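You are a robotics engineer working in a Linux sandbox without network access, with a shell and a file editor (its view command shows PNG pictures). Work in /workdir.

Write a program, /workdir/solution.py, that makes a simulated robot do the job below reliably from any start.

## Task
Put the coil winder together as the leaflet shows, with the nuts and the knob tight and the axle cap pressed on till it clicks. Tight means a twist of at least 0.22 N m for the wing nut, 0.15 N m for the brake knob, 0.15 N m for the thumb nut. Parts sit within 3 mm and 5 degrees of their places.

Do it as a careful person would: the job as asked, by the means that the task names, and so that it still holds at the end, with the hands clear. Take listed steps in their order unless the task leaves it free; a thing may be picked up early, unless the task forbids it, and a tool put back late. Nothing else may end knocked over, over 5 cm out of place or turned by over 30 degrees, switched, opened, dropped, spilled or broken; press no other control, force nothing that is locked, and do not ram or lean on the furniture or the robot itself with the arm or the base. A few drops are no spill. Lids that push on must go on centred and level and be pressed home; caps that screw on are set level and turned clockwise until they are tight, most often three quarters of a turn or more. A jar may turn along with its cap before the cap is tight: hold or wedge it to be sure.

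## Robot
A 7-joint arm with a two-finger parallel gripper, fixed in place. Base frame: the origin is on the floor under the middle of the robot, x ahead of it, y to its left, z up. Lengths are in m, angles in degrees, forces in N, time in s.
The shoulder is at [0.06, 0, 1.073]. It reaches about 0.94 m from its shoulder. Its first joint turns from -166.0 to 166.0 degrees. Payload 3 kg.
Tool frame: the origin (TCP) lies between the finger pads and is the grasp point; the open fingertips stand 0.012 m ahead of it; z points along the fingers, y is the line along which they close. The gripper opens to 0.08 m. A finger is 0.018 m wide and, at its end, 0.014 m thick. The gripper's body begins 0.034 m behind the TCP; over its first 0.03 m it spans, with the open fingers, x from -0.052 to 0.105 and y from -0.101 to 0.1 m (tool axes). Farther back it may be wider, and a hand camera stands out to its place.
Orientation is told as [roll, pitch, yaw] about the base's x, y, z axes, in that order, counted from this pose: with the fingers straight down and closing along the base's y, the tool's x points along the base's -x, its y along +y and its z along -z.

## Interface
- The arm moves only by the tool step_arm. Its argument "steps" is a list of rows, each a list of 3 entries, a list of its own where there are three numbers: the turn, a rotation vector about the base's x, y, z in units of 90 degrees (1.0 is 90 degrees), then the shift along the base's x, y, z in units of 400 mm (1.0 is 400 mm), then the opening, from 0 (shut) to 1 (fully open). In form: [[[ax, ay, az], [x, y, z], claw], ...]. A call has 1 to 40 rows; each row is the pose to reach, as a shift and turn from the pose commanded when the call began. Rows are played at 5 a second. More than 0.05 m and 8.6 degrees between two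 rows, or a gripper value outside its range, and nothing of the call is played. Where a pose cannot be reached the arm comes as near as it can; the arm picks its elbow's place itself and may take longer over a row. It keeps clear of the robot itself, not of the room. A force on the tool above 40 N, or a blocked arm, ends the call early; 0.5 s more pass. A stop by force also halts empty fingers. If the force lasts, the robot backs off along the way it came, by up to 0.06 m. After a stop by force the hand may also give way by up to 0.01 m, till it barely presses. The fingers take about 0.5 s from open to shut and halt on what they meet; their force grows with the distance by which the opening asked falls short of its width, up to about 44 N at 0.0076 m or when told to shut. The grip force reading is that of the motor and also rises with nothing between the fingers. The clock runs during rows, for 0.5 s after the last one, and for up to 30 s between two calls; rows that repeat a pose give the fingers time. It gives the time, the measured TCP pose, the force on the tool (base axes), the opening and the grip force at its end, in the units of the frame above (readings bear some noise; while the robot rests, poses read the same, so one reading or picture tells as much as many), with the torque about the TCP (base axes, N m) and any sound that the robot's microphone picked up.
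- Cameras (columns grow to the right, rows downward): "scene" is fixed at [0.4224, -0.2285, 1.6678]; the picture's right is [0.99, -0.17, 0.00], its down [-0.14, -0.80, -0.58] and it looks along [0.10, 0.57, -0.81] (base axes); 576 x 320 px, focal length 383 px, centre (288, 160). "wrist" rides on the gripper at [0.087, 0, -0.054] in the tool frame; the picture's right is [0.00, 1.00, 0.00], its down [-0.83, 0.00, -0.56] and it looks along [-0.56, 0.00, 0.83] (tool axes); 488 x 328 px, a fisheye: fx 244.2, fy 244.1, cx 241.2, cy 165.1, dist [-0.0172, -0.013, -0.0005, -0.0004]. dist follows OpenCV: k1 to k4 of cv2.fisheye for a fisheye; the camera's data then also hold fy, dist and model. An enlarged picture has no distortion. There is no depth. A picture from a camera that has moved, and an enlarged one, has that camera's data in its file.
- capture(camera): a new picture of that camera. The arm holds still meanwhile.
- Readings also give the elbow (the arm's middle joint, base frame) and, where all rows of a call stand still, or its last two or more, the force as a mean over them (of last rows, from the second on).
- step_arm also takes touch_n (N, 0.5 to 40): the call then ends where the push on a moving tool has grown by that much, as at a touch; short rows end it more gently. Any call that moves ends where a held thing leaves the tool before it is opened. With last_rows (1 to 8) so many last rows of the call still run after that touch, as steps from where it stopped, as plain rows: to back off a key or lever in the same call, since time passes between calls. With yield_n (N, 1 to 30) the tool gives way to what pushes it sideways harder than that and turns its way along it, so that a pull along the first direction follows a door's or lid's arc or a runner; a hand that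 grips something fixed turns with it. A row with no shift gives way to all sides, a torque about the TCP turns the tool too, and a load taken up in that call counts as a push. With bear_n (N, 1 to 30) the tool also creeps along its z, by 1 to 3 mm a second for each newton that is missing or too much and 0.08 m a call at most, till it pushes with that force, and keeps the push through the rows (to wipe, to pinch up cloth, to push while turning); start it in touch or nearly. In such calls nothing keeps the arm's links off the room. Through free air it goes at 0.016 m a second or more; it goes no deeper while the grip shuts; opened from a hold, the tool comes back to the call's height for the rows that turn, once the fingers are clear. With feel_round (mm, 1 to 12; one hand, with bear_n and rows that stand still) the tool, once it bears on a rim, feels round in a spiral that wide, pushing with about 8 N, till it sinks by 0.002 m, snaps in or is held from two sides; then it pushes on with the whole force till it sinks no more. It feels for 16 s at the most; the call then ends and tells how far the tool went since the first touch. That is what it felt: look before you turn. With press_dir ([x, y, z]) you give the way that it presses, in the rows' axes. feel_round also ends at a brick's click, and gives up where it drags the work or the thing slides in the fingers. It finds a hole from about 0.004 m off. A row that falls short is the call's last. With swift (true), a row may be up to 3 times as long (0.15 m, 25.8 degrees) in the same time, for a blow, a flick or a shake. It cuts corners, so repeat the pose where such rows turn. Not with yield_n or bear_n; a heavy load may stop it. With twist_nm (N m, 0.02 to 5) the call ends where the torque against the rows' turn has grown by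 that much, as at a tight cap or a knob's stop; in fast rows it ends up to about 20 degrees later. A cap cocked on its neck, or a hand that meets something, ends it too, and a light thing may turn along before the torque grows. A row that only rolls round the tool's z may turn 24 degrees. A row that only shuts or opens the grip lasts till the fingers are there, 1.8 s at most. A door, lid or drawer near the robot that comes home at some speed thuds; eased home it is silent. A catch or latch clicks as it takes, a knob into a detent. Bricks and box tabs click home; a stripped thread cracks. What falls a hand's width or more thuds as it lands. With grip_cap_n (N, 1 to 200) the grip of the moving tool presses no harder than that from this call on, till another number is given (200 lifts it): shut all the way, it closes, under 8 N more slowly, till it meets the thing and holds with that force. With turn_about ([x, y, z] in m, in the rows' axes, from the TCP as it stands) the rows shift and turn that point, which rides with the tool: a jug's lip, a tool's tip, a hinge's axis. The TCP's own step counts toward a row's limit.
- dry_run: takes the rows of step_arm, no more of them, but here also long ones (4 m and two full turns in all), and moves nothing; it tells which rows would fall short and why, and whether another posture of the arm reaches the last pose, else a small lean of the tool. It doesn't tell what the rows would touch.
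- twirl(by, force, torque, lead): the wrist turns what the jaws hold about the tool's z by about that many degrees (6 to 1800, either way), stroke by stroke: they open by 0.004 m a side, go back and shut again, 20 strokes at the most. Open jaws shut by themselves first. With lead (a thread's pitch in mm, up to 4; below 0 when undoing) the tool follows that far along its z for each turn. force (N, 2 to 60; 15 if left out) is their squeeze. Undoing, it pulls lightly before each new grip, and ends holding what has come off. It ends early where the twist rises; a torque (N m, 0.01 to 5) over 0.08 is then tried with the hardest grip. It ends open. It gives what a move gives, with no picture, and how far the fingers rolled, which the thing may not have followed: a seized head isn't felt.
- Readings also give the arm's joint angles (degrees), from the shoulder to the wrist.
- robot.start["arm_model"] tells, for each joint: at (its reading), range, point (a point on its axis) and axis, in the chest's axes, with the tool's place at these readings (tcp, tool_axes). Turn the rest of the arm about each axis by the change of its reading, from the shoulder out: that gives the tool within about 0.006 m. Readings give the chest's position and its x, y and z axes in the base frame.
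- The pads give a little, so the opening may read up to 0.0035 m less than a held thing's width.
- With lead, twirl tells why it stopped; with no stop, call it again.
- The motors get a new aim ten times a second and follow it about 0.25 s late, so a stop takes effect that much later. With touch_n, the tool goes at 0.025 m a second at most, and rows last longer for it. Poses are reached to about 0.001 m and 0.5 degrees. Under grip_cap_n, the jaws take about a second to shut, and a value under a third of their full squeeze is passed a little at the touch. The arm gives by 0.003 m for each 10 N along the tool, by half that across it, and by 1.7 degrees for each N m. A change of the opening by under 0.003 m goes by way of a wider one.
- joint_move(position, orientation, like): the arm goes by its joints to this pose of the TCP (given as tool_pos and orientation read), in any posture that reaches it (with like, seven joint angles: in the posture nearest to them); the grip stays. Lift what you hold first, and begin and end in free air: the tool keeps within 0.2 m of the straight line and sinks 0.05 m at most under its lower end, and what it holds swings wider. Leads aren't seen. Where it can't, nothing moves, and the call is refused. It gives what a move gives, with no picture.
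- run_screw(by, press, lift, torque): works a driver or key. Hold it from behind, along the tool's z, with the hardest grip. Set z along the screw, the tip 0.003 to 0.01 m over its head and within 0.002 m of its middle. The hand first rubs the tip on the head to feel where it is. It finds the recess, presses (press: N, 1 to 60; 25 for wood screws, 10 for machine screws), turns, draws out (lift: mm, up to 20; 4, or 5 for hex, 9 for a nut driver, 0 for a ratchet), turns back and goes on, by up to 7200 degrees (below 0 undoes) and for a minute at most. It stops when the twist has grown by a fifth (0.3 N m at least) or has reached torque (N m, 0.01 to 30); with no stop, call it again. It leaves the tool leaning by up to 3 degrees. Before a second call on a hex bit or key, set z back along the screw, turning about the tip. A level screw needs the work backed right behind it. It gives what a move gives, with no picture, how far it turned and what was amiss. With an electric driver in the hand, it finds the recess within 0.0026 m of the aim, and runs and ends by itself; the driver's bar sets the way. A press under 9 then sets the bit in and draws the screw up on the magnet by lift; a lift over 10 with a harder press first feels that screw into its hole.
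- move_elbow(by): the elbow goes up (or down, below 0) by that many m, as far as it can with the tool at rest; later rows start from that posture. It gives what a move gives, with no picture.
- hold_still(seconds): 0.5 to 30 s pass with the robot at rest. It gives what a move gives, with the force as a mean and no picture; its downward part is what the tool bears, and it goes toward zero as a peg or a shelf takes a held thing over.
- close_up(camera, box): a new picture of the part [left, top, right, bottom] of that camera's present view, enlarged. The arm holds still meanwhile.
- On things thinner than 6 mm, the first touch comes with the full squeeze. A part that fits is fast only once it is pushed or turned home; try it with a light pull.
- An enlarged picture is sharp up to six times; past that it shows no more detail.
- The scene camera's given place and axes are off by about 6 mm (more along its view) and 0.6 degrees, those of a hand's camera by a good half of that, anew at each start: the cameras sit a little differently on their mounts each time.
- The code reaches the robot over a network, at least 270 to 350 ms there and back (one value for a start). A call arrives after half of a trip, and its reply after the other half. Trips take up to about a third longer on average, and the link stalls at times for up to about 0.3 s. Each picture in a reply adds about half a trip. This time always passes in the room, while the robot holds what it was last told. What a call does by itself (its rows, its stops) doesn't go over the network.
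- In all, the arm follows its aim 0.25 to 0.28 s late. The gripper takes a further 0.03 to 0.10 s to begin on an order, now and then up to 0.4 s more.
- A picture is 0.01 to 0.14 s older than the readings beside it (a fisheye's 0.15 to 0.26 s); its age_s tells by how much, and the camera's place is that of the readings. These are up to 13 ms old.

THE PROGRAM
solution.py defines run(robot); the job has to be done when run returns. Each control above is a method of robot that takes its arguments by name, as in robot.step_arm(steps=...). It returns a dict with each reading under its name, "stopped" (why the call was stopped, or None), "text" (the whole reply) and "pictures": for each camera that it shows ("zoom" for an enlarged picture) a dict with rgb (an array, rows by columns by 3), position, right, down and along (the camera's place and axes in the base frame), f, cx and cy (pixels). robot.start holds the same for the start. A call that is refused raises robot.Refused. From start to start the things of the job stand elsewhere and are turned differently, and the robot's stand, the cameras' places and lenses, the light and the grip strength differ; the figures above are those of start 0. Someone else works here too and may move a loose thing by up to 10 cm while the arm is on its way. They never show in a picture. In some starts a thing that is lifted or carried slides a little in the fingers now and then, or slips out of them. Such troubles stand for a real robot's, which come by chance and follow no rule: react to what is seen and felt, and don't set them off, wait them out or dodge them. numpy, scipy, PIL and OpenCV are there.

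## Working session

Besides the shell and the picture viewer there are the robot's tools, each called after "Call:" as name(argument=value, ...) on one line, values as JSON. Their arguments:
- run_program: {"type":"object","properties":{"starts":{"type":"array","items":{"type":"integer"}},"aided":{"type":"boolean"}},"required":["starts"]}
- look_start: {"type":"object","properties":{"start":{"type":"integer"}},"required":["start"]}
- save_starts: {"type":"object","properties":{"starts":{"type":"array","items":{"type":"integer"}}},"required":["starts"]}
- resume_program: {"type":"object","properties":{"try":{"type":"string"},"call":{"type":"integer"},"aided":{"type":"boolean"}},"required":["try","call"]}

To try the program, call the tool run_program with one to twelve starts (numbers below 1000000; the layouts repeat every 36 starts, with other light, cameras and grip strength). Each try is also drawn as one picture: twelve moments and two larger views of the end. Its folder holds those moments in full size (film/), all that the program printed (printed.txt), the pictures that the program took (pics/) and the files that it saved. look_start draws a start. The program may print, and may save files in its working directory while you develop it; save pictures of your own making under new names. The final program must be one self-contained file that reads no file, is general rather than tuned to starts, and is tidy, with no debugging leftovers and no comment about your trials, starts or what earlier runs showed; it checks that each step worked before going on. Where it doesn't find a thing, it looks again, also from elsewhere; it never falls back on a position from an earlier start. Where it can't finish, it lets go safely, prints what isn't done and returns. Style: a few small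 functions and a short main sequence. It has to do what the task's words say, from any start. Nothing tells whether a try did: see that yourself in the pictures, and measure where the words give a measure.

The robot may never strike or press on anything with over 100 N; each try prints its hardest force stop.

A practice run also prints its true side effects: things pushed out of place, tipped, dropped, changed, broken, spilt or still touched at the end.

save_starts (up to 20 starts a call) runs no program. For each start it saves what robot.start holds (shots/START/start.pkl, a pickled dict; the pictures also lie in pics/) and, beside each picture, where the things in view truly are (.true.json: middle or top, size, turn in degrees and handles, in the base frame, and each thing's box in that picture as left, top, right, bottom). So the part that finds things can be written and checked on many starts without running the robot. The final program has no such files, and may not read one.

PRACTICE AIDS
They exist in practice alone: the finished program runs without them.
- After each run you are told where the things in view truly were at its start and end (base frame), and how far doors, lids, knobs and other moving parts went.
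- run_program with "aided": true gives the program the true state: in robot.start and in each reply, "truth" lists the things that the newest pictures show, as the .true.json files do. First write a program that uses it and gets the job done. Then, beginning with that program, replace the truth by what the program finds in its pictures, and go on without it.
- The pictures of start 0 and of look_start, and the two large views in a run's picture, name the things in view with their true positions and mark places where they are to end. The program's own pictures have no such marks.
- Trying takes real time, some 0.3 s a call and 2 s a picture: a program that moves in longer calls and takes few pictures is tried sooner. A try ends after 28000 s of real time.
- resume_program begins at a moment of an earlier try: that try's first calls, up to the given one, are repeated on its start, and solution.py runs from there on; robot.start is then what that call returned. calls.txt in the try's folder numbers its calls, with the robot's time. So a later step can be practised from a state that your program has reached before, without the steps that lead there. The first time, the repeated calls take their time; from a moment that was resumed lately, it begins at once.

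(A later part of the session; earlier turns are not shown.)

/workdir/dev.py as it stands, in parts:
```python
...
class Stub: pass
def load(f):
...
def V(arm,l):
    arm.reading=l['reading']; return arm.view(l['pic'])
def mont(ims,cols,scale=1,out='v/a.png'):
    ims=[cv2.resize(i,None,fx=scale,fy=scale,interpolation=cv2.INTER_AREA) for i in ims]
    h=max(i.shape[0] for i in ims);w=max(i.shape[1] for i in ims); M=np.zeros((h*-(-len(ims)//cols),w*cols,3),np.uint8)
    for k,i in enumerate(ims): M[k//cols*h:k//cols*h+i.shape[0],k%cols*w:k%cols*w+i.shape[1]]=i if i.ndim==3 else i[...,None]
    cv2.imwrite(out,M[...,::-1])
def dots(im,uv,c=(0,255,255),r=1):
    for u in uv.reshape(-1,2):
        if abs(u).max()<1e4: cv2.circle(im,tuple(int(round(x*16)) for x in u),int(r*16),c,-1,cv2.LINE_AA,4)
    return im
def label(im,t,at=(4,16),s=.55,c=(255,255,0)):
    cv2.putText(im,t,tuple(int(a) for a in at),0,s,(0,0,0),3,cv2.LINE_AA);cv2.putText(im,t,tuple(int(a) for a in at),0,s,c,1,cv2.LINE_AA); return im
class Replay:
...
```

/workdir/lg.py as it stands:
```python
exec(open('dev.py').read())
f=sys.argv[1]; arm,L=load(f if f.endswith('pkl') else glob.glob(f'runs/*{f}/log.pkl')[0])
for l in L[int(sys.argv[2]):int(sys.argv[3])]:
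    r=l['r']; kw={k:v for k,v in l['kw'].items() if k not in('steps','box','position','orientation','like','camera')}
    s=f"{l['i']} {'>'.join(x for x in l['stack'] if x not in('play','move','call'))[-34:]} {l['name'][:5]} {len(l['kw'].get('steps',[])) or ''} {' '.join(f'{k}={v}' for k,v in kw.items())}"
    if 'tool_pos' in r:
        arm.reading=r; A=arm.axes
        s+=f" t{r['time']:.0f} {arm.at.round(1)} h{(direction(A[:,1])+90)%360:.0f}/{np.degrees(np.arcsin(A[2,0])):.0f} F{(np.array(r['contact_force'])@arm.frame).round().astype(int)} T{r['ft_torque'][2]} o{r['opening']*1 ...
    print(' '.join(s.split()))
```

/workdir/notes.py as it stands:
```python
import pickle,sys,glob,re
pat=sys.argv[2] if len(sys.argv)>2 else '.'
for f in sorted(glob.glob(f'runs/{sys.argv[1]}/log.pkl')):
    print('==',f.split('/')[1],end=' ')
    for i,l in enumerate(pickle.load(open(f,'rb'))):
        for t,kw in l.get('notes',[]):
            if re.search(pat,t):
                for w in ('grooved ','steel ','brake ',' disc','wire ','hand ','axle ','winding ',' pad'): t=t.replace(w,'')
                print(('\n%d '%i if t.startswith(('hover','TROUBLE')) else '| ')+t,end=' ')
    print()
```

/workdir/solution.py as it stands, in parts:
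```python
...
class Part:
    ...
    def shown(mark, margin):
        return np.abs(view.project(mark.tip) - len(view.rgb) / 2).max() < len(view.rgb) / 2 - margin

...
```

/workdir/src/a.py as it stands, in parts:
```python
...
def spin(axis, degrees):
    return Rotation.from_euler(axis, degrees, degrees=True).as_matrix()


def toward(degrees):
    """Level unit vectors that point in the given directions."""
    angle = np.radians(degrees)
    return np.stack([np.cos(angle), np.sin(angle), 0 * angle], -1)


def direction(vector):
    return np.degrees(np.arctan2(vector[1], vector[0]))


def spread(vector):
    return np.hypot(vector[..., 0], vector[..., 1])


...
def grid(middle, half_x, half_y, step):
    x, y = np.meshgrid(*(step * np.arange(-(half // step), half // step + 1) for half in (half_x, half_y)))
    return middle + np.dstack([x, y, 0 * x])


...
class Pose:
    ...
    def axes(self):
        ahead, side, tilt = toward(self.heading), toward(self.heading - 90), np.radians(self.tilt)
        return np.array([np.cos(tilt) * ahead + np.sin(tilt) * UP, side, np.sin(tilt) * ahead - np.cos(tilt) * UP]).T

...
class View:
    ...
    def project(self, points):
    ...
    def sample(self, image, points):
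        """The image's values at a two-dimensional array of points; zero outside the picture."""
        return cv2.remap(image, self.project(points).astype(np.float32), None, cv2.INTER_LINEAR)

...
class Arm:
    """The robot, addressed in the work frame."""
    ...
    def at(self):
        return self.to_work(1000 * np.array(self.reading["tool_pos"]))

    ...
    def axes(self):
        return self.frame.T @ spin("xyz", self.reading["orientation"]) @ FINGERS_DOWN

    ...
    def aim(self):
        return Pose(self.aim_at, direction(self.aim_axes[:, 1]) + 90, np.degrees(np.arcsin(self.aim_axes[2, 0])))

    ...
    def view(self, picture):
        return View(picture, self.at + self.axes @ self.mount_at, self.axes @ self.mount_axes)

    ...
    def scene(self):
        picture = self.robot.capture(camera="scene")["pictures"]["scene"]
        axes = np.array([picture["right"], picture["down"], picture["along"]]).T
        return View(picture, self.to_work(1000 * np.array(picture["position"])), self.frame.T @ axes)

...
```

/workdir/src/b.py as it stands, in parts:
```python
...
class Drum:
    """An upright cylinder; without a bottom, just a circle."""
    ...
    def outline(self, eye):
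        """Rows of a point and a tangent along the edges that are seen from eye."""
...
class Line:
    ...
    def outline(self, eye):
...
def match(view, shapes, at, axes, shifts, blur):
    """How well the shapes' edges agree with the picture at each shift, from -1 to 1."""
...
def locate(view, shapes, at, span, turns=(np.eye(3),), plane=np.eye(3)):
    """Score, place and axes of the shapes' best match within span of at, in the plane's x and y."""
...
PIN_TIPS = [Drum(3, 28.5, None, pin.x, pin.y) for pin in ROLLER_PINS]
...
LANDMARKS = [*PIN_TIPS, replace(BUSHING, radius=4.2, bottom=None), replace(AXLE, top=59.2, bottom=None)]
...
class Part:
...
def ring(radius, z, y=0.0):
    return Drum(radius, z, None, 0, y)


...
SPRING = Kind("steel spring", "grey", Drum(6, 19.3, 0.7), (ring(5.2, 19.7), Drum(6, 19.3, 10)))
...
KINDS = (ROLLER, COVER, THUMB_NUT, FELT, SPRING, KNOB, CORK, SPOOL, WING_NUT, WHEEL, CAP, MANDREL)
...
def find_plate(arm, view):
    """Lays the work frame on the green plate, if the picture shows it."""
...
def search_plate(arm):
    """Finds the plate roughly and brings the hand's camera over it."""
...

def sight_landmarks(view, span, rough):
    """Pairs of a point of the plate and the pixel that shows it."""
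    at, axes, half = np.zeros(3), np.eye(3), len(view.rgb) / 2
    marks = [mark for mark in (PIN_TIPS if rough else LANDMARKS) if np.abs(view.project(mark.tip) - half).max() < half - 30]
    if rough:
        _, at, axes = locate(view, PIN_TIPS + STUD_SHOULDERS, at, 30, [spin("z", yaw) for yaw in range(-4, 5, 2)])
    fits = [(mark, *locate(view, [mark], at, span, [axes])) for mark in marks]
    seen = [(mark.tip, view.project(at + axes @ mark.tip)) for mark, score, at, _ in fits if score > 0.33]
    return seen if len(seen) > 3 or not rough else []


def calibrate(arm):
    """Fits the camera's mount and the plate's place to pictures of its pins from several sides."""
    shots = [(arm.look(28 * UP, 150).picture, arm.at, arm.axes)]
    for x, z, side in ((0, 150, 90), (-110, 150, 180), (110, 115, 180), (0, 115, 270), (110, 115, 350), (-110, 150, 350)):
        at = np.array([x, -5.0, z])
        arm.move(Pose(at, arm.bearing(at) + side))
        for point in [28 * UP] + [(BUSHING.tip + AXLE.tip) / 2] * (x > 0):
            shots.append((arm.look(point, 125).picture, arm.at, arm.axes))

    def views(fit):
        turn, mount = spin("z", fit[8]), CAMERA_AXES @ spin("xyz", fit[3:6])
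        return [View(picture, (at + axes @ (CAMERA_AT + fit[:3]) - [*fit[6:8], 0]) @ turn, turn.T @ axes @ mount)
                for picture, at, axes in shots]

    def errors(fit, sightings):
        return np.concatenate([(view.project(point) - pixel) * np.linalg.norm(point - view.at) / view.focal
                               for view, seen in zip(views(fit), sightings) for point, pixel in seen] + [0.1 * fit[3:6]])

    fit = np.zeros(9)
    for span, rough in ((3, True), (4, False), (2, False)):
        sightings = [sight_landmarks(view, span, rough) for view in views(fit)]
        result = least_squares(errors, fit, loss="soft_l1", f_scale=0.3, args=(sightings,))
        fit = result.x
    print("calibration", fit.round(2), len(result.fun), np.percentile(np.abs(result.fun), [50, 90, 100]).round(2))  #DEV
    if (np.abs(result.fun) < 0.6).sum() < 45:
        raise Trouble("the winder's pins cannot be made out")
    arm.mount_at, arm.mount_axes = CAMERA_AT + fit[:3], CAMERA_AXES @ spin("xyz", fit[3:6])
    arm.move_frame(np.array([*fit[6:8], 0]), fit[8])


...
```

View /workdir/v/a.png

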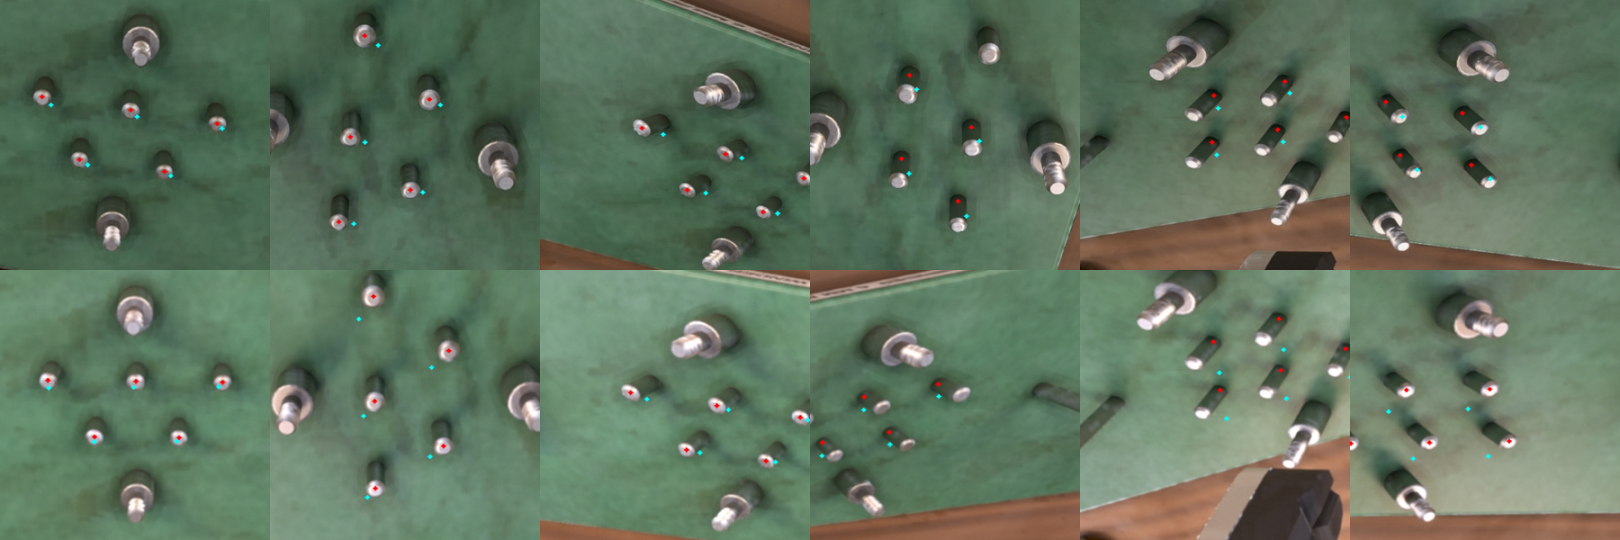

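```bash
cd /workdir && python3 - <<'E'
s=open('src/b.py').read()
a=s.index('def sight_landmarks'); b=s.index('def calibrate')
s=s[:a]+'''def shown(view, marks):
    half = len(view.rgb) / 2
    return [mark for mark in marks if np.abs(view.project(mark.tip) - half).max() < half - 25]


def sight_pins(view, span):
    """Pairs of a pin's tip and the pixel that shows it, found roughly by the pattern of their shine."""
    if len(shown(view, PIN_TIPS)) < len(PIN_TIPS):
        return []
    tips, red = np.array([pin.tip for pin in PIN_TIPS]), view.rgb[..., 0].astype(np.float32)
    blur = 2 * view.focal / np.linalg.norm(view.at - tips[2])
    shine = cv2.GaussianBlur(red, (0, 0), blur) - cv2.GaussianBlur(red, (0, 0), 2 * blur)
    places = np.vstack([tips @ spin("z", yaw) + grid(0, span, span, 1).reshape(-1, 1, 3) for yaw in range(-5, 6)])
    return list(zip(tips, view.project(places[view.sample(shine, places[:32000]).min(1).argmax()])))


def sight_landmarks(view, span):
    """Pairs of a point of the plate and the pixel that shows it."""
    fits = [(mark, *locate(view, [mark], np.zeros(3), span)) for mark in shown(view, LANDMARKS)]
    return [(mark.tip, view.project(at + mark.tip)) for mark, score, at, _ in fits if score > 0.33]


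'''.replace('places[:32000]','places')+s[b:]
s=s.replace('''    for span, rough in ((3, True), (4, False), (2, False)):
        sightings = [sight_landmarks(view, span, rough) for view in views(fit)]''','''    for sight, span in ((sight_pins, 25), (sight_landmarks, 2.5), (sight_landmarks, 1.5)):
        sightings = [sight(view, span) for view in views(fit)]''')
open('src/b.py','w').write(s)
E
cat > t8.py <<'E'
exec(open('dev.py').read())
_l=least_squares
def least_squares(*a,**k):
    r=_l(*a,**k); print(len(r.fun),np.abs(r.fun).max().round(1),end=' | '); return r
for f in sorted(glob.glob(sys.argv[1])):
    _,L=load(f); print(f[-16:],end=' ')
    arm=Arm(Replay(L))
    try: search_plate(arm); calibrate(arm)
    except (Trouble,EOFError) as t: print(t)
E
python3 t8.py 'runs/016*/log.pkl'; python3 t8.py 'data/k*.pkl'
```

```text
6_start0/log.pkl 73 2.0 | 83 0.5 | 83 0.4 | calibration [-6.98 -0.45  7.34 -0.15  0.03 -0.08 -0.46  3.19 -1.  ] 83 [0.09 0.27 0.44]
6_start1/log.pkl 73 0.9 | 85 0.8 | 85 0.6 | calibration [ 3.06  1.73 -2.27  0.23  0.06 -0.11 -0.96 -4.35  1.02] 85 [0.08 0.23 0.6 ]
_start10/log.pkl 73 2.8 | 85 0.3 | 85 0.3 | calibration [-1.88  1.18  4.5   0.12  0.51  0.58 -7.17 -2.31 -1.  ] 85 [0.07 0.2  0.32]
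_start15/log.pkl 73 2.6 | 81 0.4 | 81 0.4 | calibration [-2.67  2.99  6.99 -0.25  0.06  0.25 -1.21 -0.86 -1.02] 81 [0.09 0.18 0.36]
6_start2/log.pkl 73 1.2 | 83 0.5 | 81 0.5 | calibration [-2.38 -1.84 -0.46  0.02 -0.32 -0.16  3.85  1.96 -0.97] 81 [0.09 0.23 0.47]
data/k1.pkl Traceback (most recent call last):
  File "/workdir/t8.py", line 7, in <module>
    arm=Arm(Replay(L))
  File "src/a.py", line 116, in __init__
    self.lens = robot.capture(camera="wrist")["pictures"]["wrist"]
                ~~~~~~~~~~~~~^^^^^^^^^^^^^^^^
  File "<string>", line 35, in call
EOFError: (1, 'capture')
```

```bash
cd /workdir && python3 notes.py 016_start1 'torque|stop|TROU|wing'; python3 - <<'E'
exec(open('dev.py').read())
arm,L=load('runs/016_start1/log.pkl')
i=[l['i'] for l in L for t,_ in l.get('notes',[]) if t.startswith('stop')][-1]
for l in L[i-4:i+48]:
    r=l['r']; arm.reading=r
    print(l['i'],len(l['kw']['steps']),round(direction(arm.axes[:,0])),r['ft_torque'][2],r['opening']*1000,r['grip_force'],round(arm.at[2],1),end=' | ')
E
```

```text
== 016_start1 
140 TROUBLE roller it slipped out of the fingers [303.6 206.3 46.4] | felt 4.3 [ 0.3 0.6 -4.3] stopped in row 2: it sank and bears again, or is held from two sides; the commanded pose i | stop 2107.05 [1.1 0.2 5.8] stopped in row 5: the torque grew by the amount asked; the c | torque 0.13 0.11 0.08 -0.01 0.07 0.11 0.16 0.17 0.24 0.33 | felt 0.7 [ 0.3 0.2 -0.7] stopped in row 2: it sank and bears again, or is held from two sides; the commanded pose i | stop 2119.6 [-0.2 0.8 8. ] stopped in row 10: the torque grew by the amount asked; the | torque 0.08 0.18 0.17 0.22 0.25 0.34 | felt 1.2 [ 0.3 0.3 -1.2] stopped in row 2: it sank and bears again, or is held from two sides; the commanded pose i | stop 2063.3 [1. 0. 8.3] stopped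 in row 7: the torque grew by the amount asked; the c | torque 0.1 0.09 0.19 0.18 0.15 0.2 0.15 0.18 0.29 
597 hover wing nut 0.58 [-0.2 -0.7 0. ] 317.5 0 | held wing nut 0.48 [ 0. 0.1 -0. ] 17.2 | held wing nut 0.41 [ 0.1 -0. 0. ] 17.2 | felt 5.3 [ 0.2 -0.4 -5.3] stopped in row 2: it sank and bears again, or is held from two sides; the commanded pose i | stop 1795.2 [ 0.6 -0.2 5.1] stopped in row 5: the torque grew by the amount asked; the c | torque 0.04 0.06 0.06 0.15 0.08 0.15 0.16 0.2 0.13 0.2 0.19 0.22 0.16 0.22 0.19 0.21 0.22 0.23 0.19 0.2 0.22 0.19 0.13 0.15 0.21 0.21 0.19 0.2 0.17 0.19 0.2 0.17 0.16 0.2 0.24 0.01 0.01 -0.02 0.03 0.04 
694 TROUBLE wing nut it does not get tight [-136.4 12.1 86.4] 
646 10 -172 0.08 17.2 18.3 86.4 | 647 2 -172 0.01 52.400000000000006 0.1 86.4 | 648 10 9 -0.04 52.1 0.3 86.5 | 649 2 8 0.03 17.3 20.0 86.5 | 650 10 -67 0.08 17.3 20.5 86.3 | 651 2 -67 0.02 16.8 41.5 86.3 | 652 1 -70 0.04 16.8 41.2 86.3 | 653 1 -73 0.06 16.8 41.1 86.3 | 654 1 -77 0.06 16.8 41.1 86.2 | 655 1 -79 0.15 16.8 41.0 86.2 | 656 1 -82 0.08 16.8 41.7 86.2 | 657 1 -85 0.15 16.8 40.8 86.1 | 658 1 -88 0.16 16.8 41.5 86.1 | 659 1 -91 0.2 16.8 40.7 86.1 | 660 1 -94 0.13 16.8 41.2 86.1 | 661 1 -97 0.2 16.8 41.0 86.1 | 662 1 -100 0.19 16.8 41.5 86.1 | 663 1 -103 0.22 16.8 41.2 86.1 | 664 1 -106 0.16 16.8 41.0 86.1 | 665 1 -109 0.22 16.8 41.1 86.1 | 666 1 -112 0.19 16.8 40.4 86.1 | 667 1 -115 0.21 16.8 41.5 86.1 | 668 1 -118 0.22 16.8 41.5 86.1 | 669 1 -121 0.23 16.8 41.2 86.1 | 670 1 -124 0.19 16.8 40.7 86.1 | 671 1 -127 0.2 16.8 41.0 86.1 | 672 1 -130 0.22 16.8 41.5 86.1 | 673 1 -133 0.19 16.8 41.3 86.1 | 674 1 -136 0.13 16.8 41.4 86.1 | 675 1 -139 0.15 16.8 41.2 86.1 | 676 1 -142 0.21 16.8 41.2 86.1 | 677 1 -145 0.21 16.8 40.6 86.1 | 678 1 -148 0.19 16.8 40.9 86.1 | 679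 1 -151 0.2 16.8 41.3 86.1 | 680 1 -154 0.17 16.8 41.1 86.1 | 681 1 -157 0.19 16.8 41.1 86.3 | 682 1 -160 0.2 16.8 41.3 86.3 | 683 1 -163 0.17 16.8 41.0 86.3 | 684 1 -166 0.16 16.8 40.7 86.3 | 685 1 -169 0.2 16.8 41.1 86.3 | 686 1 -172 0.24 16.8 40.9 86.3 | 687 2 -172 0.02 51.9 0.1 86.4 | 688 10 8 -0.02 51.9 0.0 86.4 | 689 2 8 0.01 17.1 41.5 86.5 | 690 1 4 0.01 17.1 41.0 86.5 | 691 1 1 0.01 17.1 40.3 86.4 | 692 1 -2 -0.02 17.1 40.7 86.4 | 693 1 -4 0.03 17.1 41.0 86.4 | 694 1 -7 0.04 17.1 40.9 86.4 | 695 1 -7 0.01 16.8 40.9 93.7 | Traceback (most recent call last):
  File "<stdin>", line 6, in <module>
KeyError: 'steps'
```

```bash
cd /workdir && python3 lg.py 016_start1 605 622 | cut -c1-200; python3 lg.py 016_start1 683 702 | cut -c1-150; ls runs/016_start1/film; python3 - <<'E'
exec(open('dev.py').read())
arm,L=load('runs/016_start1/log.pkl')
for l in L[605:620]:
    if 'feel_round' in l['kw']: print(l['r']['stopped'])
E
```

```text
605 carry_out>set_on>travel step_ 19 t1141 [-136.8 12.2 158.4] h108/0 F[-1 -1 0] T-0.02 o17.2 q62,122,-157
606 carry_out>set_on>travel>descend step_ 2 t1142 [-137. 12.4 112.3] h108/0 F[0 0 0] T0.03 o17.2 q56,122,-154
607 _out>set_on>sight_held>look>settle hold_ seconds=0.5 t1144 [-136.7 12.3 112.5] h108/0 F[0 0 0] T0.02 o17.2 q56,122,-154
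608 carry_out>set_on>sight_held>look close
609 carry_out>set_on>feel step_ 7 touch_n=5 t1147 [-136.6 12.1 101.3] h108/0 F[-1 0 -1] T0.0 o17.2 q54,122,-154
610 carry_out>set_on>feel step_ 9 touch_n=5 t1149 [-136.6 12. 96.9] h108/0 F[0 0 0] T-0.01 o17.2 q54,121,-153 stopped in row 6: the force on the tool changed by as much as was aske
611 carry_out>set_on step_ 2 bear_n=8 feel_round=4 t1158 [-136.8 11.4 92. ] h108/-0 F[-1 3 0] T-0.01 o17.3 q53,121,-153 stopped in row 2: it sank and bears again, or is held from two sides;
612 carry_out>screw_down>turn_by step_ 14 twist_nm=0.12 t1162 [-136.4 12.1 91.1] h188/-0 F[-1 2 -2] T-0.02 o17.2 q4,125,97
613 carry_out>screw_down step_ 3 t1164 [-136.5 12.1 91.1] h188/-0 F[-1 7 -6] T0.0 o17.2 q4,125,97
614 carry_out>screw_down step_ 3 t1165 [-136.5 12.1 91.1] h188/-0 F[-1 3 1] T-0.05 o17.2 q4,125,97
615 arry_out>screw_down>regrip>fingers step_ 2 grip_cap_n=200 t1166 [-136.7 10.5 90.1] h188/-0 F[0 0 0] T-0.01 o52.5 q4,125,97
616 arry_out>screw_down>regrip>turn_by step_ 10 t1169 [-136.2 11.6 91.4] h8/-0 F[ 0 -1 0] T-0.06 o52.5 q36,123,-64
617 arry_out>screw_down>regrip>fingers step_ 2 grip_cap_n=20 t1172 [-136.2 12. 91.6] h8/-0 F[-1 5 0] T0.03 o17.3 q36,123,-64
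618 carry_out>screw_down>turn_by step_ 10 twist_nm=0.12 t1175 [-138.1 11.9 90.5] h188/-0 F[-4 0 2] T-0.06 o17.0 q3,125,97
619 arry_out>screw_down>regrip>fingers step_ 2 grip_cap_n=200 t1177 [-137.9 12. 90.5] h188/-0 F[ 1 -1 0] T-0.01 o51.9 q3,124,97
620 arry_out>screw_down>regrip>turn_by step_ 10 t1180 [-136.9 11.3 89.4] h9/0 F[0 0 0] T0.0 o51.9 q36,123,-64
621 arry_out>screw_down>regrip>fingers step_ 2 grip_cap_n=20 t1182 [-137.1 12.1 89.8] h8/0 F[-1 3 0] T-0.03 o17.2 q36,123,-64
683 carry_out>screw_down>turn_by step_ 1 t1291 [-137.7 11.9 86.3] h197/0 F[ 1 0 -1] T0.17 o16.8 q3,124,88
684 carry_out>screw_down>turn_by step_ 1 t1292 [-137.7 12.1 86.3] h194/0 F[-3 0 -2] T0.16 o16.8 q3,124,91
685 carry_out>screw_down>turn_by step_ 1 t1294 [-137.7 12.1 86.3] h191/0 F[-2 -3 -1] T0.2 o16.8 q2,124,93
686 carry_out>screw_down>turn_by step_ 1 t1294 [-137.7 12.1 86.3] h188/0 F[0 0 0] T0.24 o16.8 q2,124,96
687 arry_out>screw_down>regrip>fingers step_ 2 grip_cap_n=200 t1296 [-137.7 12.1 86.4] h188/0 F[0 0 1] T0.02 o51.9 q2,124,96
688 arry_out>screw_down>regrip>turn_by step_ 10 t1299 [-136.3 11.3 86.4] h8/0 F[1 0 0] T-0.02 o51.9 q35,123,-63
689 arry_out>screw_down>regrip>fingers step_ 2 grip_cap_n=200 t1300 [-136.4 12.2 86.5] h8/0 F[0 0 1] T0.01 o17.1 q35,123,-63
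690 carry_out>screw_down>turn_by step_ 1 t1301 [-136.3 12.1 86.5] h4/0 F[1 2 0] T0.01 o17.1 q34,123,-60
691 carry_out>screw_down>turn_by step_ 1 t1302 [-136.3 12.1 86.4] h1/0 F[2 2 1] T0.01 o17.1 q34,123,-58
692 carry_out>screw_down>turn_by step_ 1 t1303 [-136.3 12.1 86.4] h358/0 F[1 0 0] T-0.02 o17.1 q33,123,-55
693 carry_out>screw_down>turn_by step_ 1 t1304 [-136.3 12.1 86.4] h356/0 F[0 0 1] T0.03 o17.1 q33,123,-53
694 carry_out>screw_down>turn_by step_ 1 t1306 [-136.4 12.1 86.4] h353/0 F[0 0 0] T0.04 o17.1 q32,123,-50
695 carry_out>recover>put_down>travel step_ 1 t1307 [-135.5 11.8 93.7] h353/0 F[ -1 7 -18] T0.01 o16.8 q33,123,-51
696 out>recover>put_down>travel>anchor joint t1308 [-135.5 11.8 93.7] h353/0 F[ -1 7 -18] T0.0 o16.6 q33,123,-51
697 carry_out>recover>put_down>travel step_ 4 t1309 [-154.5 13.3 97.1] h357/0 F[-21 0 7] T-0.06 o3.2 q34,122,-53 stopped in row 3: the force on the to
698 step_ 4 t1310 [-144. 13.1 146.5] h356/1 F[-1 -1 4] T0.02 o0.1 q38,123,-57 stopped in row 3: the held thing left the tool; the commanded pose is
00_0s.png
01_41s.png
02_80s.png
03_133s.png
04_212s.png
05_328s.png
06_452s.png
07_623s.png
08_774s.png
09_955s.png
10_1118s.png
11_1310s.png
stopped in row 2: it sank and bears again, or is held from two sides; the commanded pose is now the measured one
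```

```bash
cd /workdir && python3 -c "
import cv2
im=cv2.imread('runs/016_start1/film.png'); print(im.shape)
im2=cv2.imread('runs/016_start1/film/11_1310s.png'); print(im2.shape)
h=im.shape[0]; cv2.imwrite('v/a.png',im[int(h*0.55):])
"
```

```text
(1000, 1280, 3)
(400, 640, 3)
```

View /workdir/v/a.png

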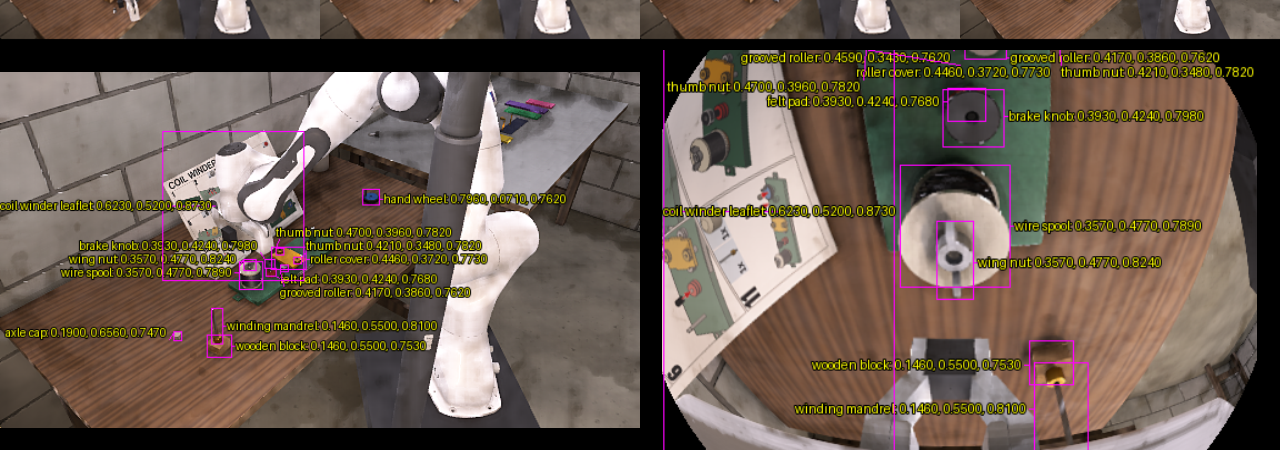

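```bash
cd /workdir && cat t7.py; ls shots | tr '\n' ' '; cat > /tmp/q.py <<'E'
exec(open('dev.py').read())
ims=[]
for s in range(20):
    st=pickle.load(open(f'shots/{s}/start.pkl','rb'))
    r=Stub(); r.capture=lambda camera:st; r.hold_still=lambda seconds:st; arm=Arm(r)
    find_plate(arm,arm.scene()); v=arm.scene()
    im=v.sample(v.rgb,grid(np.array([0,70.,0]),700,380,3.6))[::-1].copy(); ims.append(label(im,str(s)))
mont(ims,4)
E
python3 /tmp/q.py
```

```text
exec(open('dev.py').read())
import json
K={k.name:k for k in KINDS}
for s in range(20):
    S=pickle.load(open(f'shots/{s}/start.pkl','rb')); r=Stub(); r.capture=lambda camera:S; r.hold_still=lambda seconds:S; arm=Arm(r)
    find_plate(arm,arm.scene()); lf=find_leaflet(arm.scene()); b=Bench(arm,lf); T={}
    for f in glob.glob(f'shots/{s}/pics/*.true.json'):
        j=json.load(open(f))
        for t in (j if isinstance(j,list) else j['things']): T[(t['name'],*t['centre'])]=t
    if os.path.exists(f'data/k{s}.pkl'):
        a2,L=load(f'data/k{s}.pkl'); arm.origin,arm.frame=a2.origin,a2.frame; b.leaflet=find_leaflet(V(a2,[l for l in L if l['name']=='capture'][0]))
    b.loose=[Part(K[t['name']],at_height(arm.to_work(1000*np.array(t['centre'])),K[t['name']].stands_at),spin('z',t['yaw']-direction(arm.frame[:,0]))) for t in T.values()]
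    o=[];t0=time.time()
    for p in sorted(b.loose,key=lambda p:KINDS.index(p.kind)):
        try:
            h,po,op=plan_grasp(b,p)
            if po.tilt or h is not HOLDS[p.kind][0]: o.append(f'{p.kind.name} r{spread(p.at-arm.shoulder):.0f} t{po.tilt} h{HOLDS[p.kind].index(h)}')
        except Trouble: o.append(f'FAIL {p.kind.name} {p.at.round()} r{spread(p.at-arm.shoulder):.0f}')
        b.loose.remove(p)
    print(s,o,round(time.time()-t0,1))
0 1 10 11 12 13 14 15 16 17 18 19 2 3 4 5 6 7 8 9 
```

View /workdir/v/a.png

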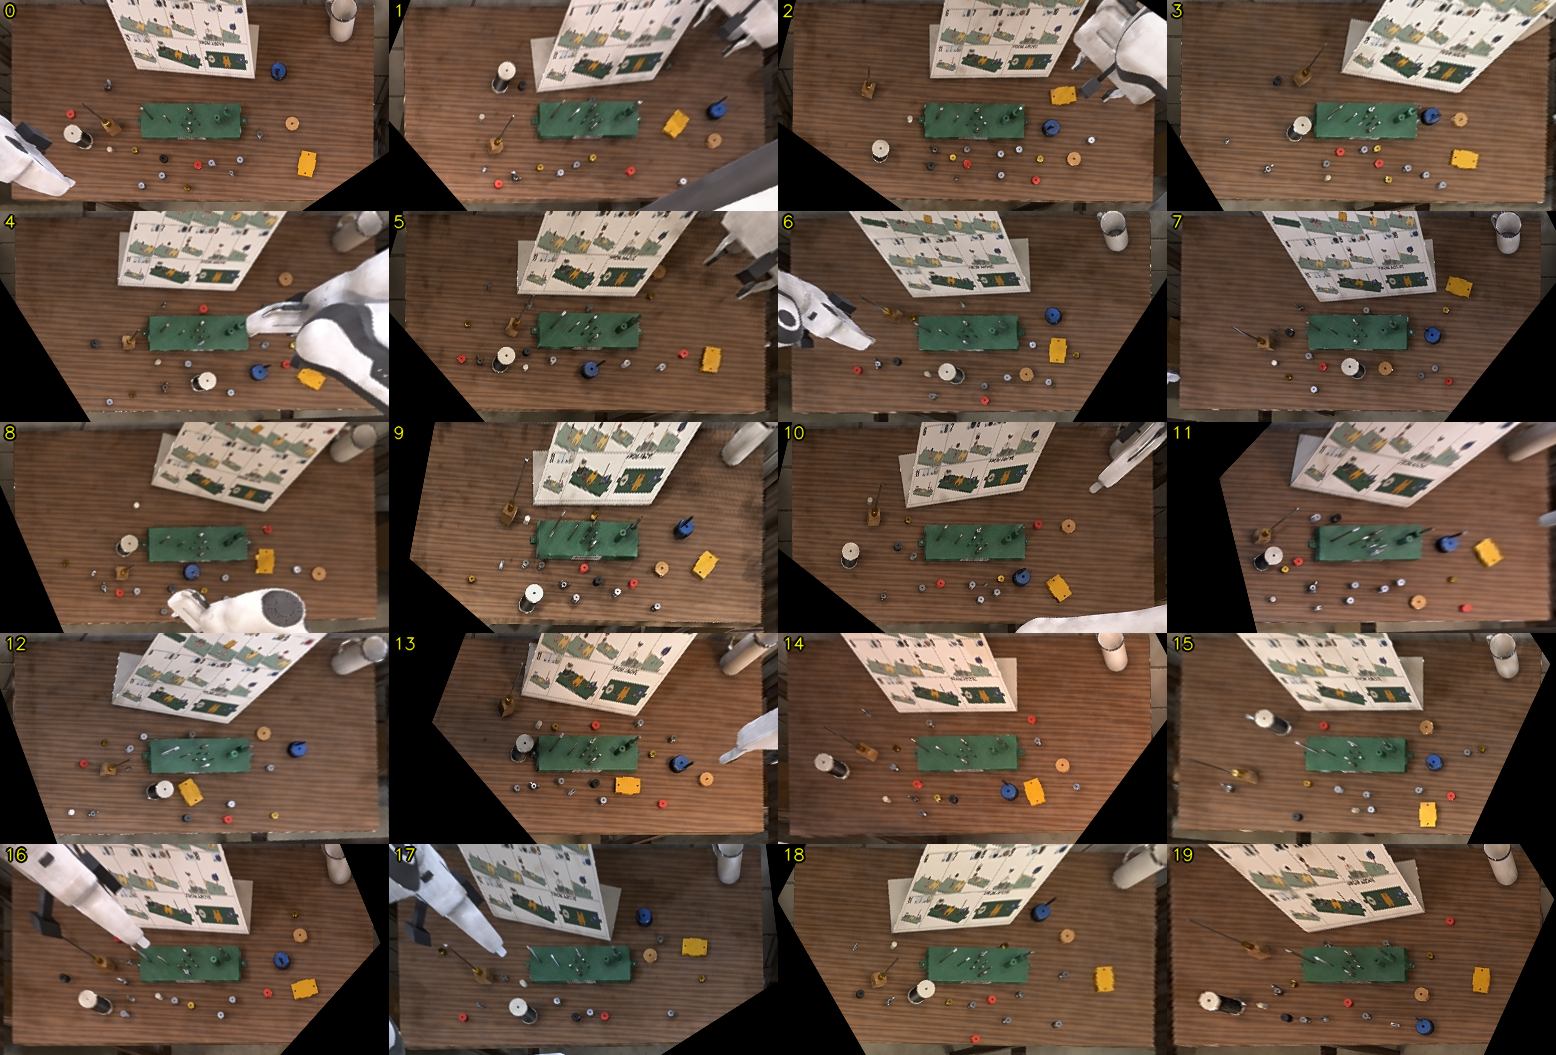

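```bash
cd /workdir && cat > /tmp/q.py <<'E'
exec(open('dev.py').read())
def fk(M,q):
    p=np.array(M['tcp']);A=np.array(M['tool_axes']).T
    for j in range(6,-1,-1):
        R=Rotation.from_rotvec(np.array(M['axis'][j])*np.radians(q[j]-M['at'][j])).as_matrix(); c=np.array(M['point'][j]); p=c+R@(p-c); A=R@A
    return p*1000,A
for s in (0,1,2,10):
    L=pickle.load(open(f'runs/016_start{s}/log.pkl','rb')); M=L[0]['r']['arm_model']
    Q=[(i,np.array(l['r']['joint angles']),l['r']['tool_pos']) for i,l in enumerate(L[:640]) if l['name']=='hold_still']
    print(s,' '.join(f'{q[2]:.0f}' for i,q,p in Q))
    o=[]
    for i,q,tp in Q[::2]:
        if abs(q[2])<35: continue
        p,A=fk(M,q); b=direction(p-[60,0,0]); like=np.array([b,0,0,q[3],0,60,q[6]])
        def e(x):
            p2,A2=fk(M,x); return np.r_[p2-p,500*Rotation.from_matrix(A2@A.T).as_rotvec(),0.01*(x-like)]
        x=least_squares(e,like).x
        d=np.array([fk(M,q+(x-q)*t)[0]-p for t in np.linspace(0,1,11)])
        o.append(f'{q[2]:.0f}>{x[2]:.0f}:{spread(d).max():.0f},{d[:,2].min():.0f}')
    print('   ',' '.join(o[:16]))
E
python3 /tmp/q.py
```

```text
0 1 -16 -16 -25 -6 -13 -13 7 18 18 27 8 32 18 6 -5 -14 -8 -2 8 14 20 19 14 8 3 -2 17 9 -3 -3 -11 -9 25 28 29 19 19 21 15 12 25 27 44 24 21 23 5 4 10 10 19 14 36 19 24 9 35 17 32 32 28 29 36 23 28 28 26 16 -4 -4 -4 -2 38 16 4 4 16 17 22 20 17 17 -2 -2 4 3 34 4 29
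    
1 0 1 1 2 19 7 7 27 37 37 47 41 69 44 34 20 14 19 27 38 51 54 46 43 40 31 27 32 26 47 54 47 31 47 52 40 37 30 69 25 28 32 45 17 49 54 44 41 48 34 46 52 28 23 38 40 59 28 61 64 74 45 56 30 26 7 36 36 52 30 37 40 55 41 24 25 39 36 54 34 61 48 25 22 46 46 38 35 46 44 57 30 56
    37>3:5,-11 47>2:7,-17 69>0:3,-0 51>0:0,-0 46>2:7,-24 40>1:2,-14 54>5:19,-31 52>5:19,-30 37>7:9,-13 69>0:2,0 45>0:1,-1 49>7:22,-29 44>7:13,-19 48>4:11,-19 46>7:17,-23 38>5:9,-14
2 0 2 2 2 18 9 9 27 38 38 45 37 55 47 33 19 8 15 24 36 47 44 45 38 35 29 20 39 23 17 20 26 15 23 1 1 43 37 19 40 46 68 25 34 39 46 57 45 28 15 21 31 42 41 48 48 42 35 31 28 61 34 28 14 2 6 12 20 32 45 37 36 28 19 11 11 41 49 36 19 6 10 20 30 33 40 39 33 26 22 17 59 35 29 15 2 7 15 22 34 48 39 38 31 22 14 14 42 51 38 20 7 12 21 32 34 42 41 35 28 24 19 61 34 28 13 1 5 12 20 32 44 37 36 28 19 11 11 41 48 36 18 5 10 19 30 33 40 39 33 26 22 16 58 36 30 16 4 8 16 23 36 49 40 40 32 23
    38>3:6,-11 45>3:9,-20 55>1:5,-27 47>0:1,-10 45>2:6,-23 43>1:1,-0 46>4:13,-23 39>4:7,-13 57>1:4,-22 42>1:2,-13 48>2:9,-26 42>2:6,-20 61>1:4,0 37>2:3,-14 41>1:6,-16 36>0:0,-0
10 -2 12 12 18 34 22 22 43 52 52 66 60 74 60 60 48 38 47 51 52 66 107 119 109 101
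    52>3:11,-20 66>2:15,-32 74>2:30,0 60>3:8,-0 38>0:0,-0 51>1:2,-0 66>2:7,-0 119>-2:144,-0 101>-2:39,0
```

```bash
cd /workdir && cat > show.py <<'E'
exec(open('dev.py').read())
import re
K={k.name:k for k in KINDS}; ims=[]
for f in sorted(glob.glob(f'runs/{sys.argv[1]}/log.pkl')):
    arm,L=load(f)
    for l in L:
        for t,kw in l.get('notes',[]):
            if re.search(sys.argv[2],f"{l['i']} {t}") and 'pic' in l and 'kind' in kw:
                v=V(arm,l); im=v.rgb.copy(); dots(im,v.project(outline(v,K[kw['kind']].shapes,kw['at'],kw['axes'])[0]),r=1.2)
                ims.append(label(im,f"{f.split('start')[1][:-8]}:{l['i']} "+t.replace(kw['kind'],'')[:34],s=.7,at=(4,20)))
print(len(ims)); mont(ims[:int(sys.argv[5]) if len(sys.argv)>5 else 24],int(sys.argv[3]),float(sys.argv[4]))
E
python3 show.py '016_start[01]' spring 4 .75
```

```text
8
```

View /workdir/v/a.png

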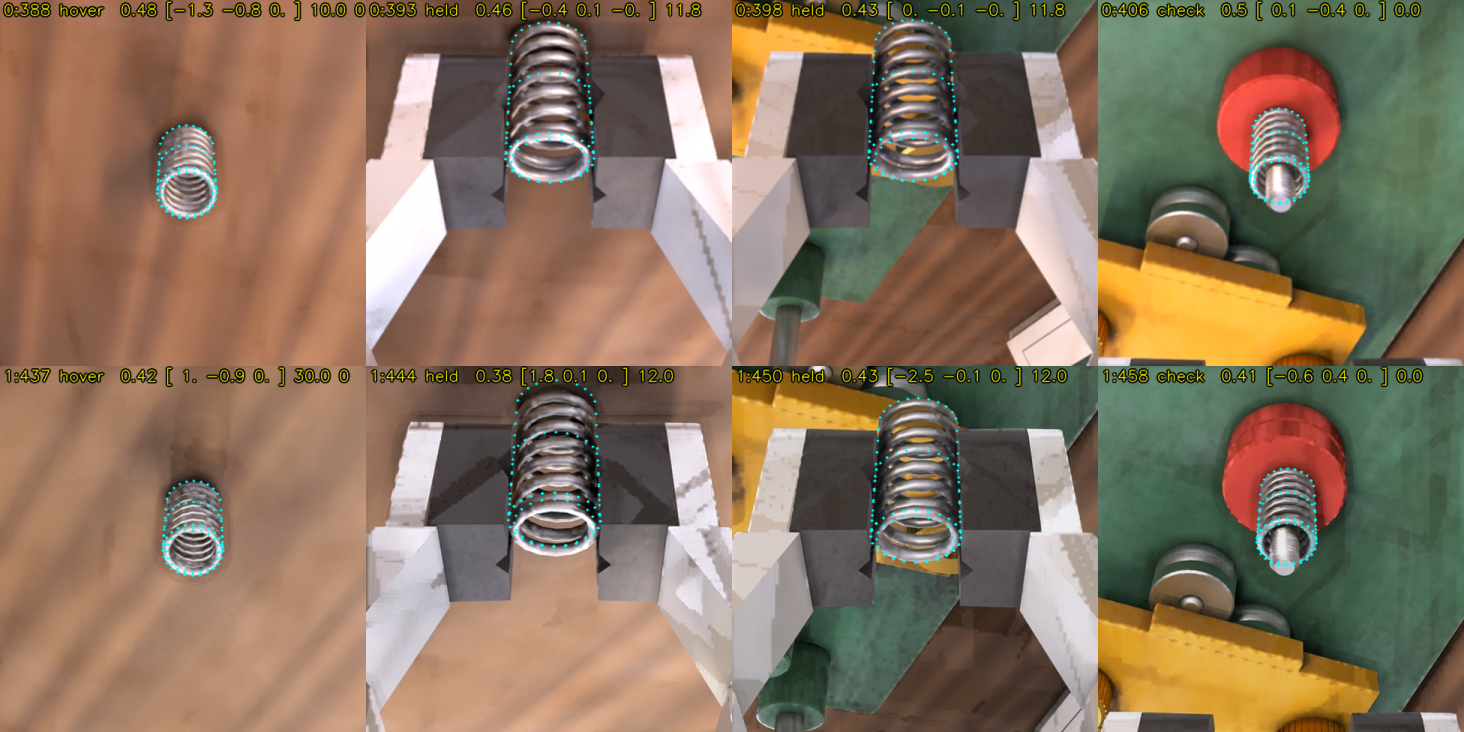

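```bash
cd /workdir && cat t6.py; cat > /tmp/q.py <<'E'
exec(open('dev.py').read())
B=SPRING.body
models={'old':SPRING.shapes,'a':(B,ring(4.5,19.3)),'b':(B,ring(4.5,19.3),Drum(6,19.3,10)),'c':(B,ring(4.4,19.3),ring(6,19.3)),'d':(B,ring(4.5,19.3),ring(5.2,19.7),Drum(6,19.3,10))}
for f in sorted(glob.glob('runs/016_start[01]/log.pkl')):
    arm,L=load(f)
    for l in L:
        for t,kw in l.get('notes',[]):
            if kw.get('kind')=='steel spring':
                v=V(arm,l); print(l['i'],t[:5],end=' ')
                for n,m in models.items():
                    s,at,_=locate(v,m,kw['at'],8); d=toward(arm.aim.heading); d=arm.axes[:,0]
                    sh=np.arange(-5,5,.1); sc=match(v,m,at,np.eye(3),sh[:,None]*d,1)
                    print(f'{n} {s:.2f}/{sc[abs(sh)>1.1].max():.2f} {(at-kw["at"])@d:.1f} |',end=' ')
                print()
E
python3 /tmp/q.py
```

```text
exec(open('dev.py').read())
ims=[]
for f in sorted(glob.glob('data/k*.pkl')):
    arm,L=load(f); v=V(arm,[l for l in L if l['name']=='capture'][0]); lf=find_leaflet(v)
    t0=time.time(); found=[]; T={}
    hidden=lambda v,p: lf.hides(v,p) or (abs(p[0]+1)<180 and abs(p[1]-4)<62)
    for l in L:
        if l['tag']!='survey' or 'pic' not in l: continue
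        v=V(arm,l); d=v.axes@np.r_[(244-v.centre)/v.focal,1]; mid=v.at-d*v.at[2]/d[2]
        for p in detect(v,mid,220,hidden):
            u=v.project(p.face).round().astype(int); p.crop=np.pad(v.rgb,((150,150),(150,150),(0,0)))[u[1]+100:u[1]+200,u[0]+100:u[0]+200][::-1,::-1].copy(); found.append(p)
        for t in l['r']['truth']: T[(t['name'],*np.round(t['centre'],2))]=t
    T=[(t['name'],arm.to_work(1000*np.array(t['centre']))) for t in T.values()]
    P=[]
    for p in sorted(found,key=lambda p:-p.evidence):
        if all(spread(p.at-q.at)>.8*(p.kind.body.radius+q.kind.body.radius) for q in P): P.append(p)
    miss=[(n,c) for n,c in T if not any(p.kind.name==n and spread(p.at-c)<5 for p in P)]
    ex=[p for p in P if not any(p.kind.name==n and spread(p.at-c)<5 for n,c in T)]
    print(f,lf.at,round(direction(lf.axes[:,0]),1),len(P),round(time.time()-t0),'s miss',miss,'minscore',min((round(float(p.score),2),p.kind.name) for p in P if p not in ex))
    for p in ex:
        if p.crop.shape==(100,100,3): ims.append(label(label(cv2.resize(p.crop,(140,140)),f[6:-4]+' '+p.kind.name.split()[-1],s=.45),'%.2f %d'%(p.score,p.evidence),(4,134),.45))
mont(ims,13)
388 hover old 0.48/0.34 0.0 | a 0.47/0.34 0.1 | b 0.48/0.33 0.1 | c 0.49/0.35 0.1 | d 0.47/0.34 0.1 | 
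393 held  old 0.46/0.40 0.0 | a 0.47/0.39 -0.0 | b 0.46/0.38 0.0 | c 0.49/0.39 0.0 | d 0.44/0.38 -0.0 | 
398 held  old 0.42/0.32 0.0 | a 0.40/0.32 0.1 | b 0.40/0.31 0.1 | c 0.40/0.33 0.2 | d 0.41/0.33 0.0 | 
406 check old 0.50/0.35 0.0 | a 0.47/0.33 0.1 | b 0.48/0.34 0.0 | c 0.46/0.32 0.0 | d 0.44/0.33 0.0 | 
437 hover old 0.41/0.33 0.0 | a 0.45/0.35 -0.1 | b 0.44/0.34 -0.1 | c 0.45/0.34 0.0 | d 0.40/0.34 -0.1 | 
444 held  old 0.39/0.37 -2.4 | a 0.45/0.35 -2.3 | b 0.42/0.36 -2.3 | c 0.46/0.35 -2.3 | d 0.40/0.35 -2.4 | 
450 held  old 0.43/0.40 0.0 | a 0.43/0.39 0.1 | b 0.42/0.41 0.1 | c 0.43/0.38 0.1 | d 0.42/0.36 0.0 | 
458 check old 0.41/0.34 0.0 | a 0.45/0.30 0.1 | b 0.43/0.33 0.0 | c 0.42/0.30 0.1 | d 0.39/0.30 0.0 | 
```

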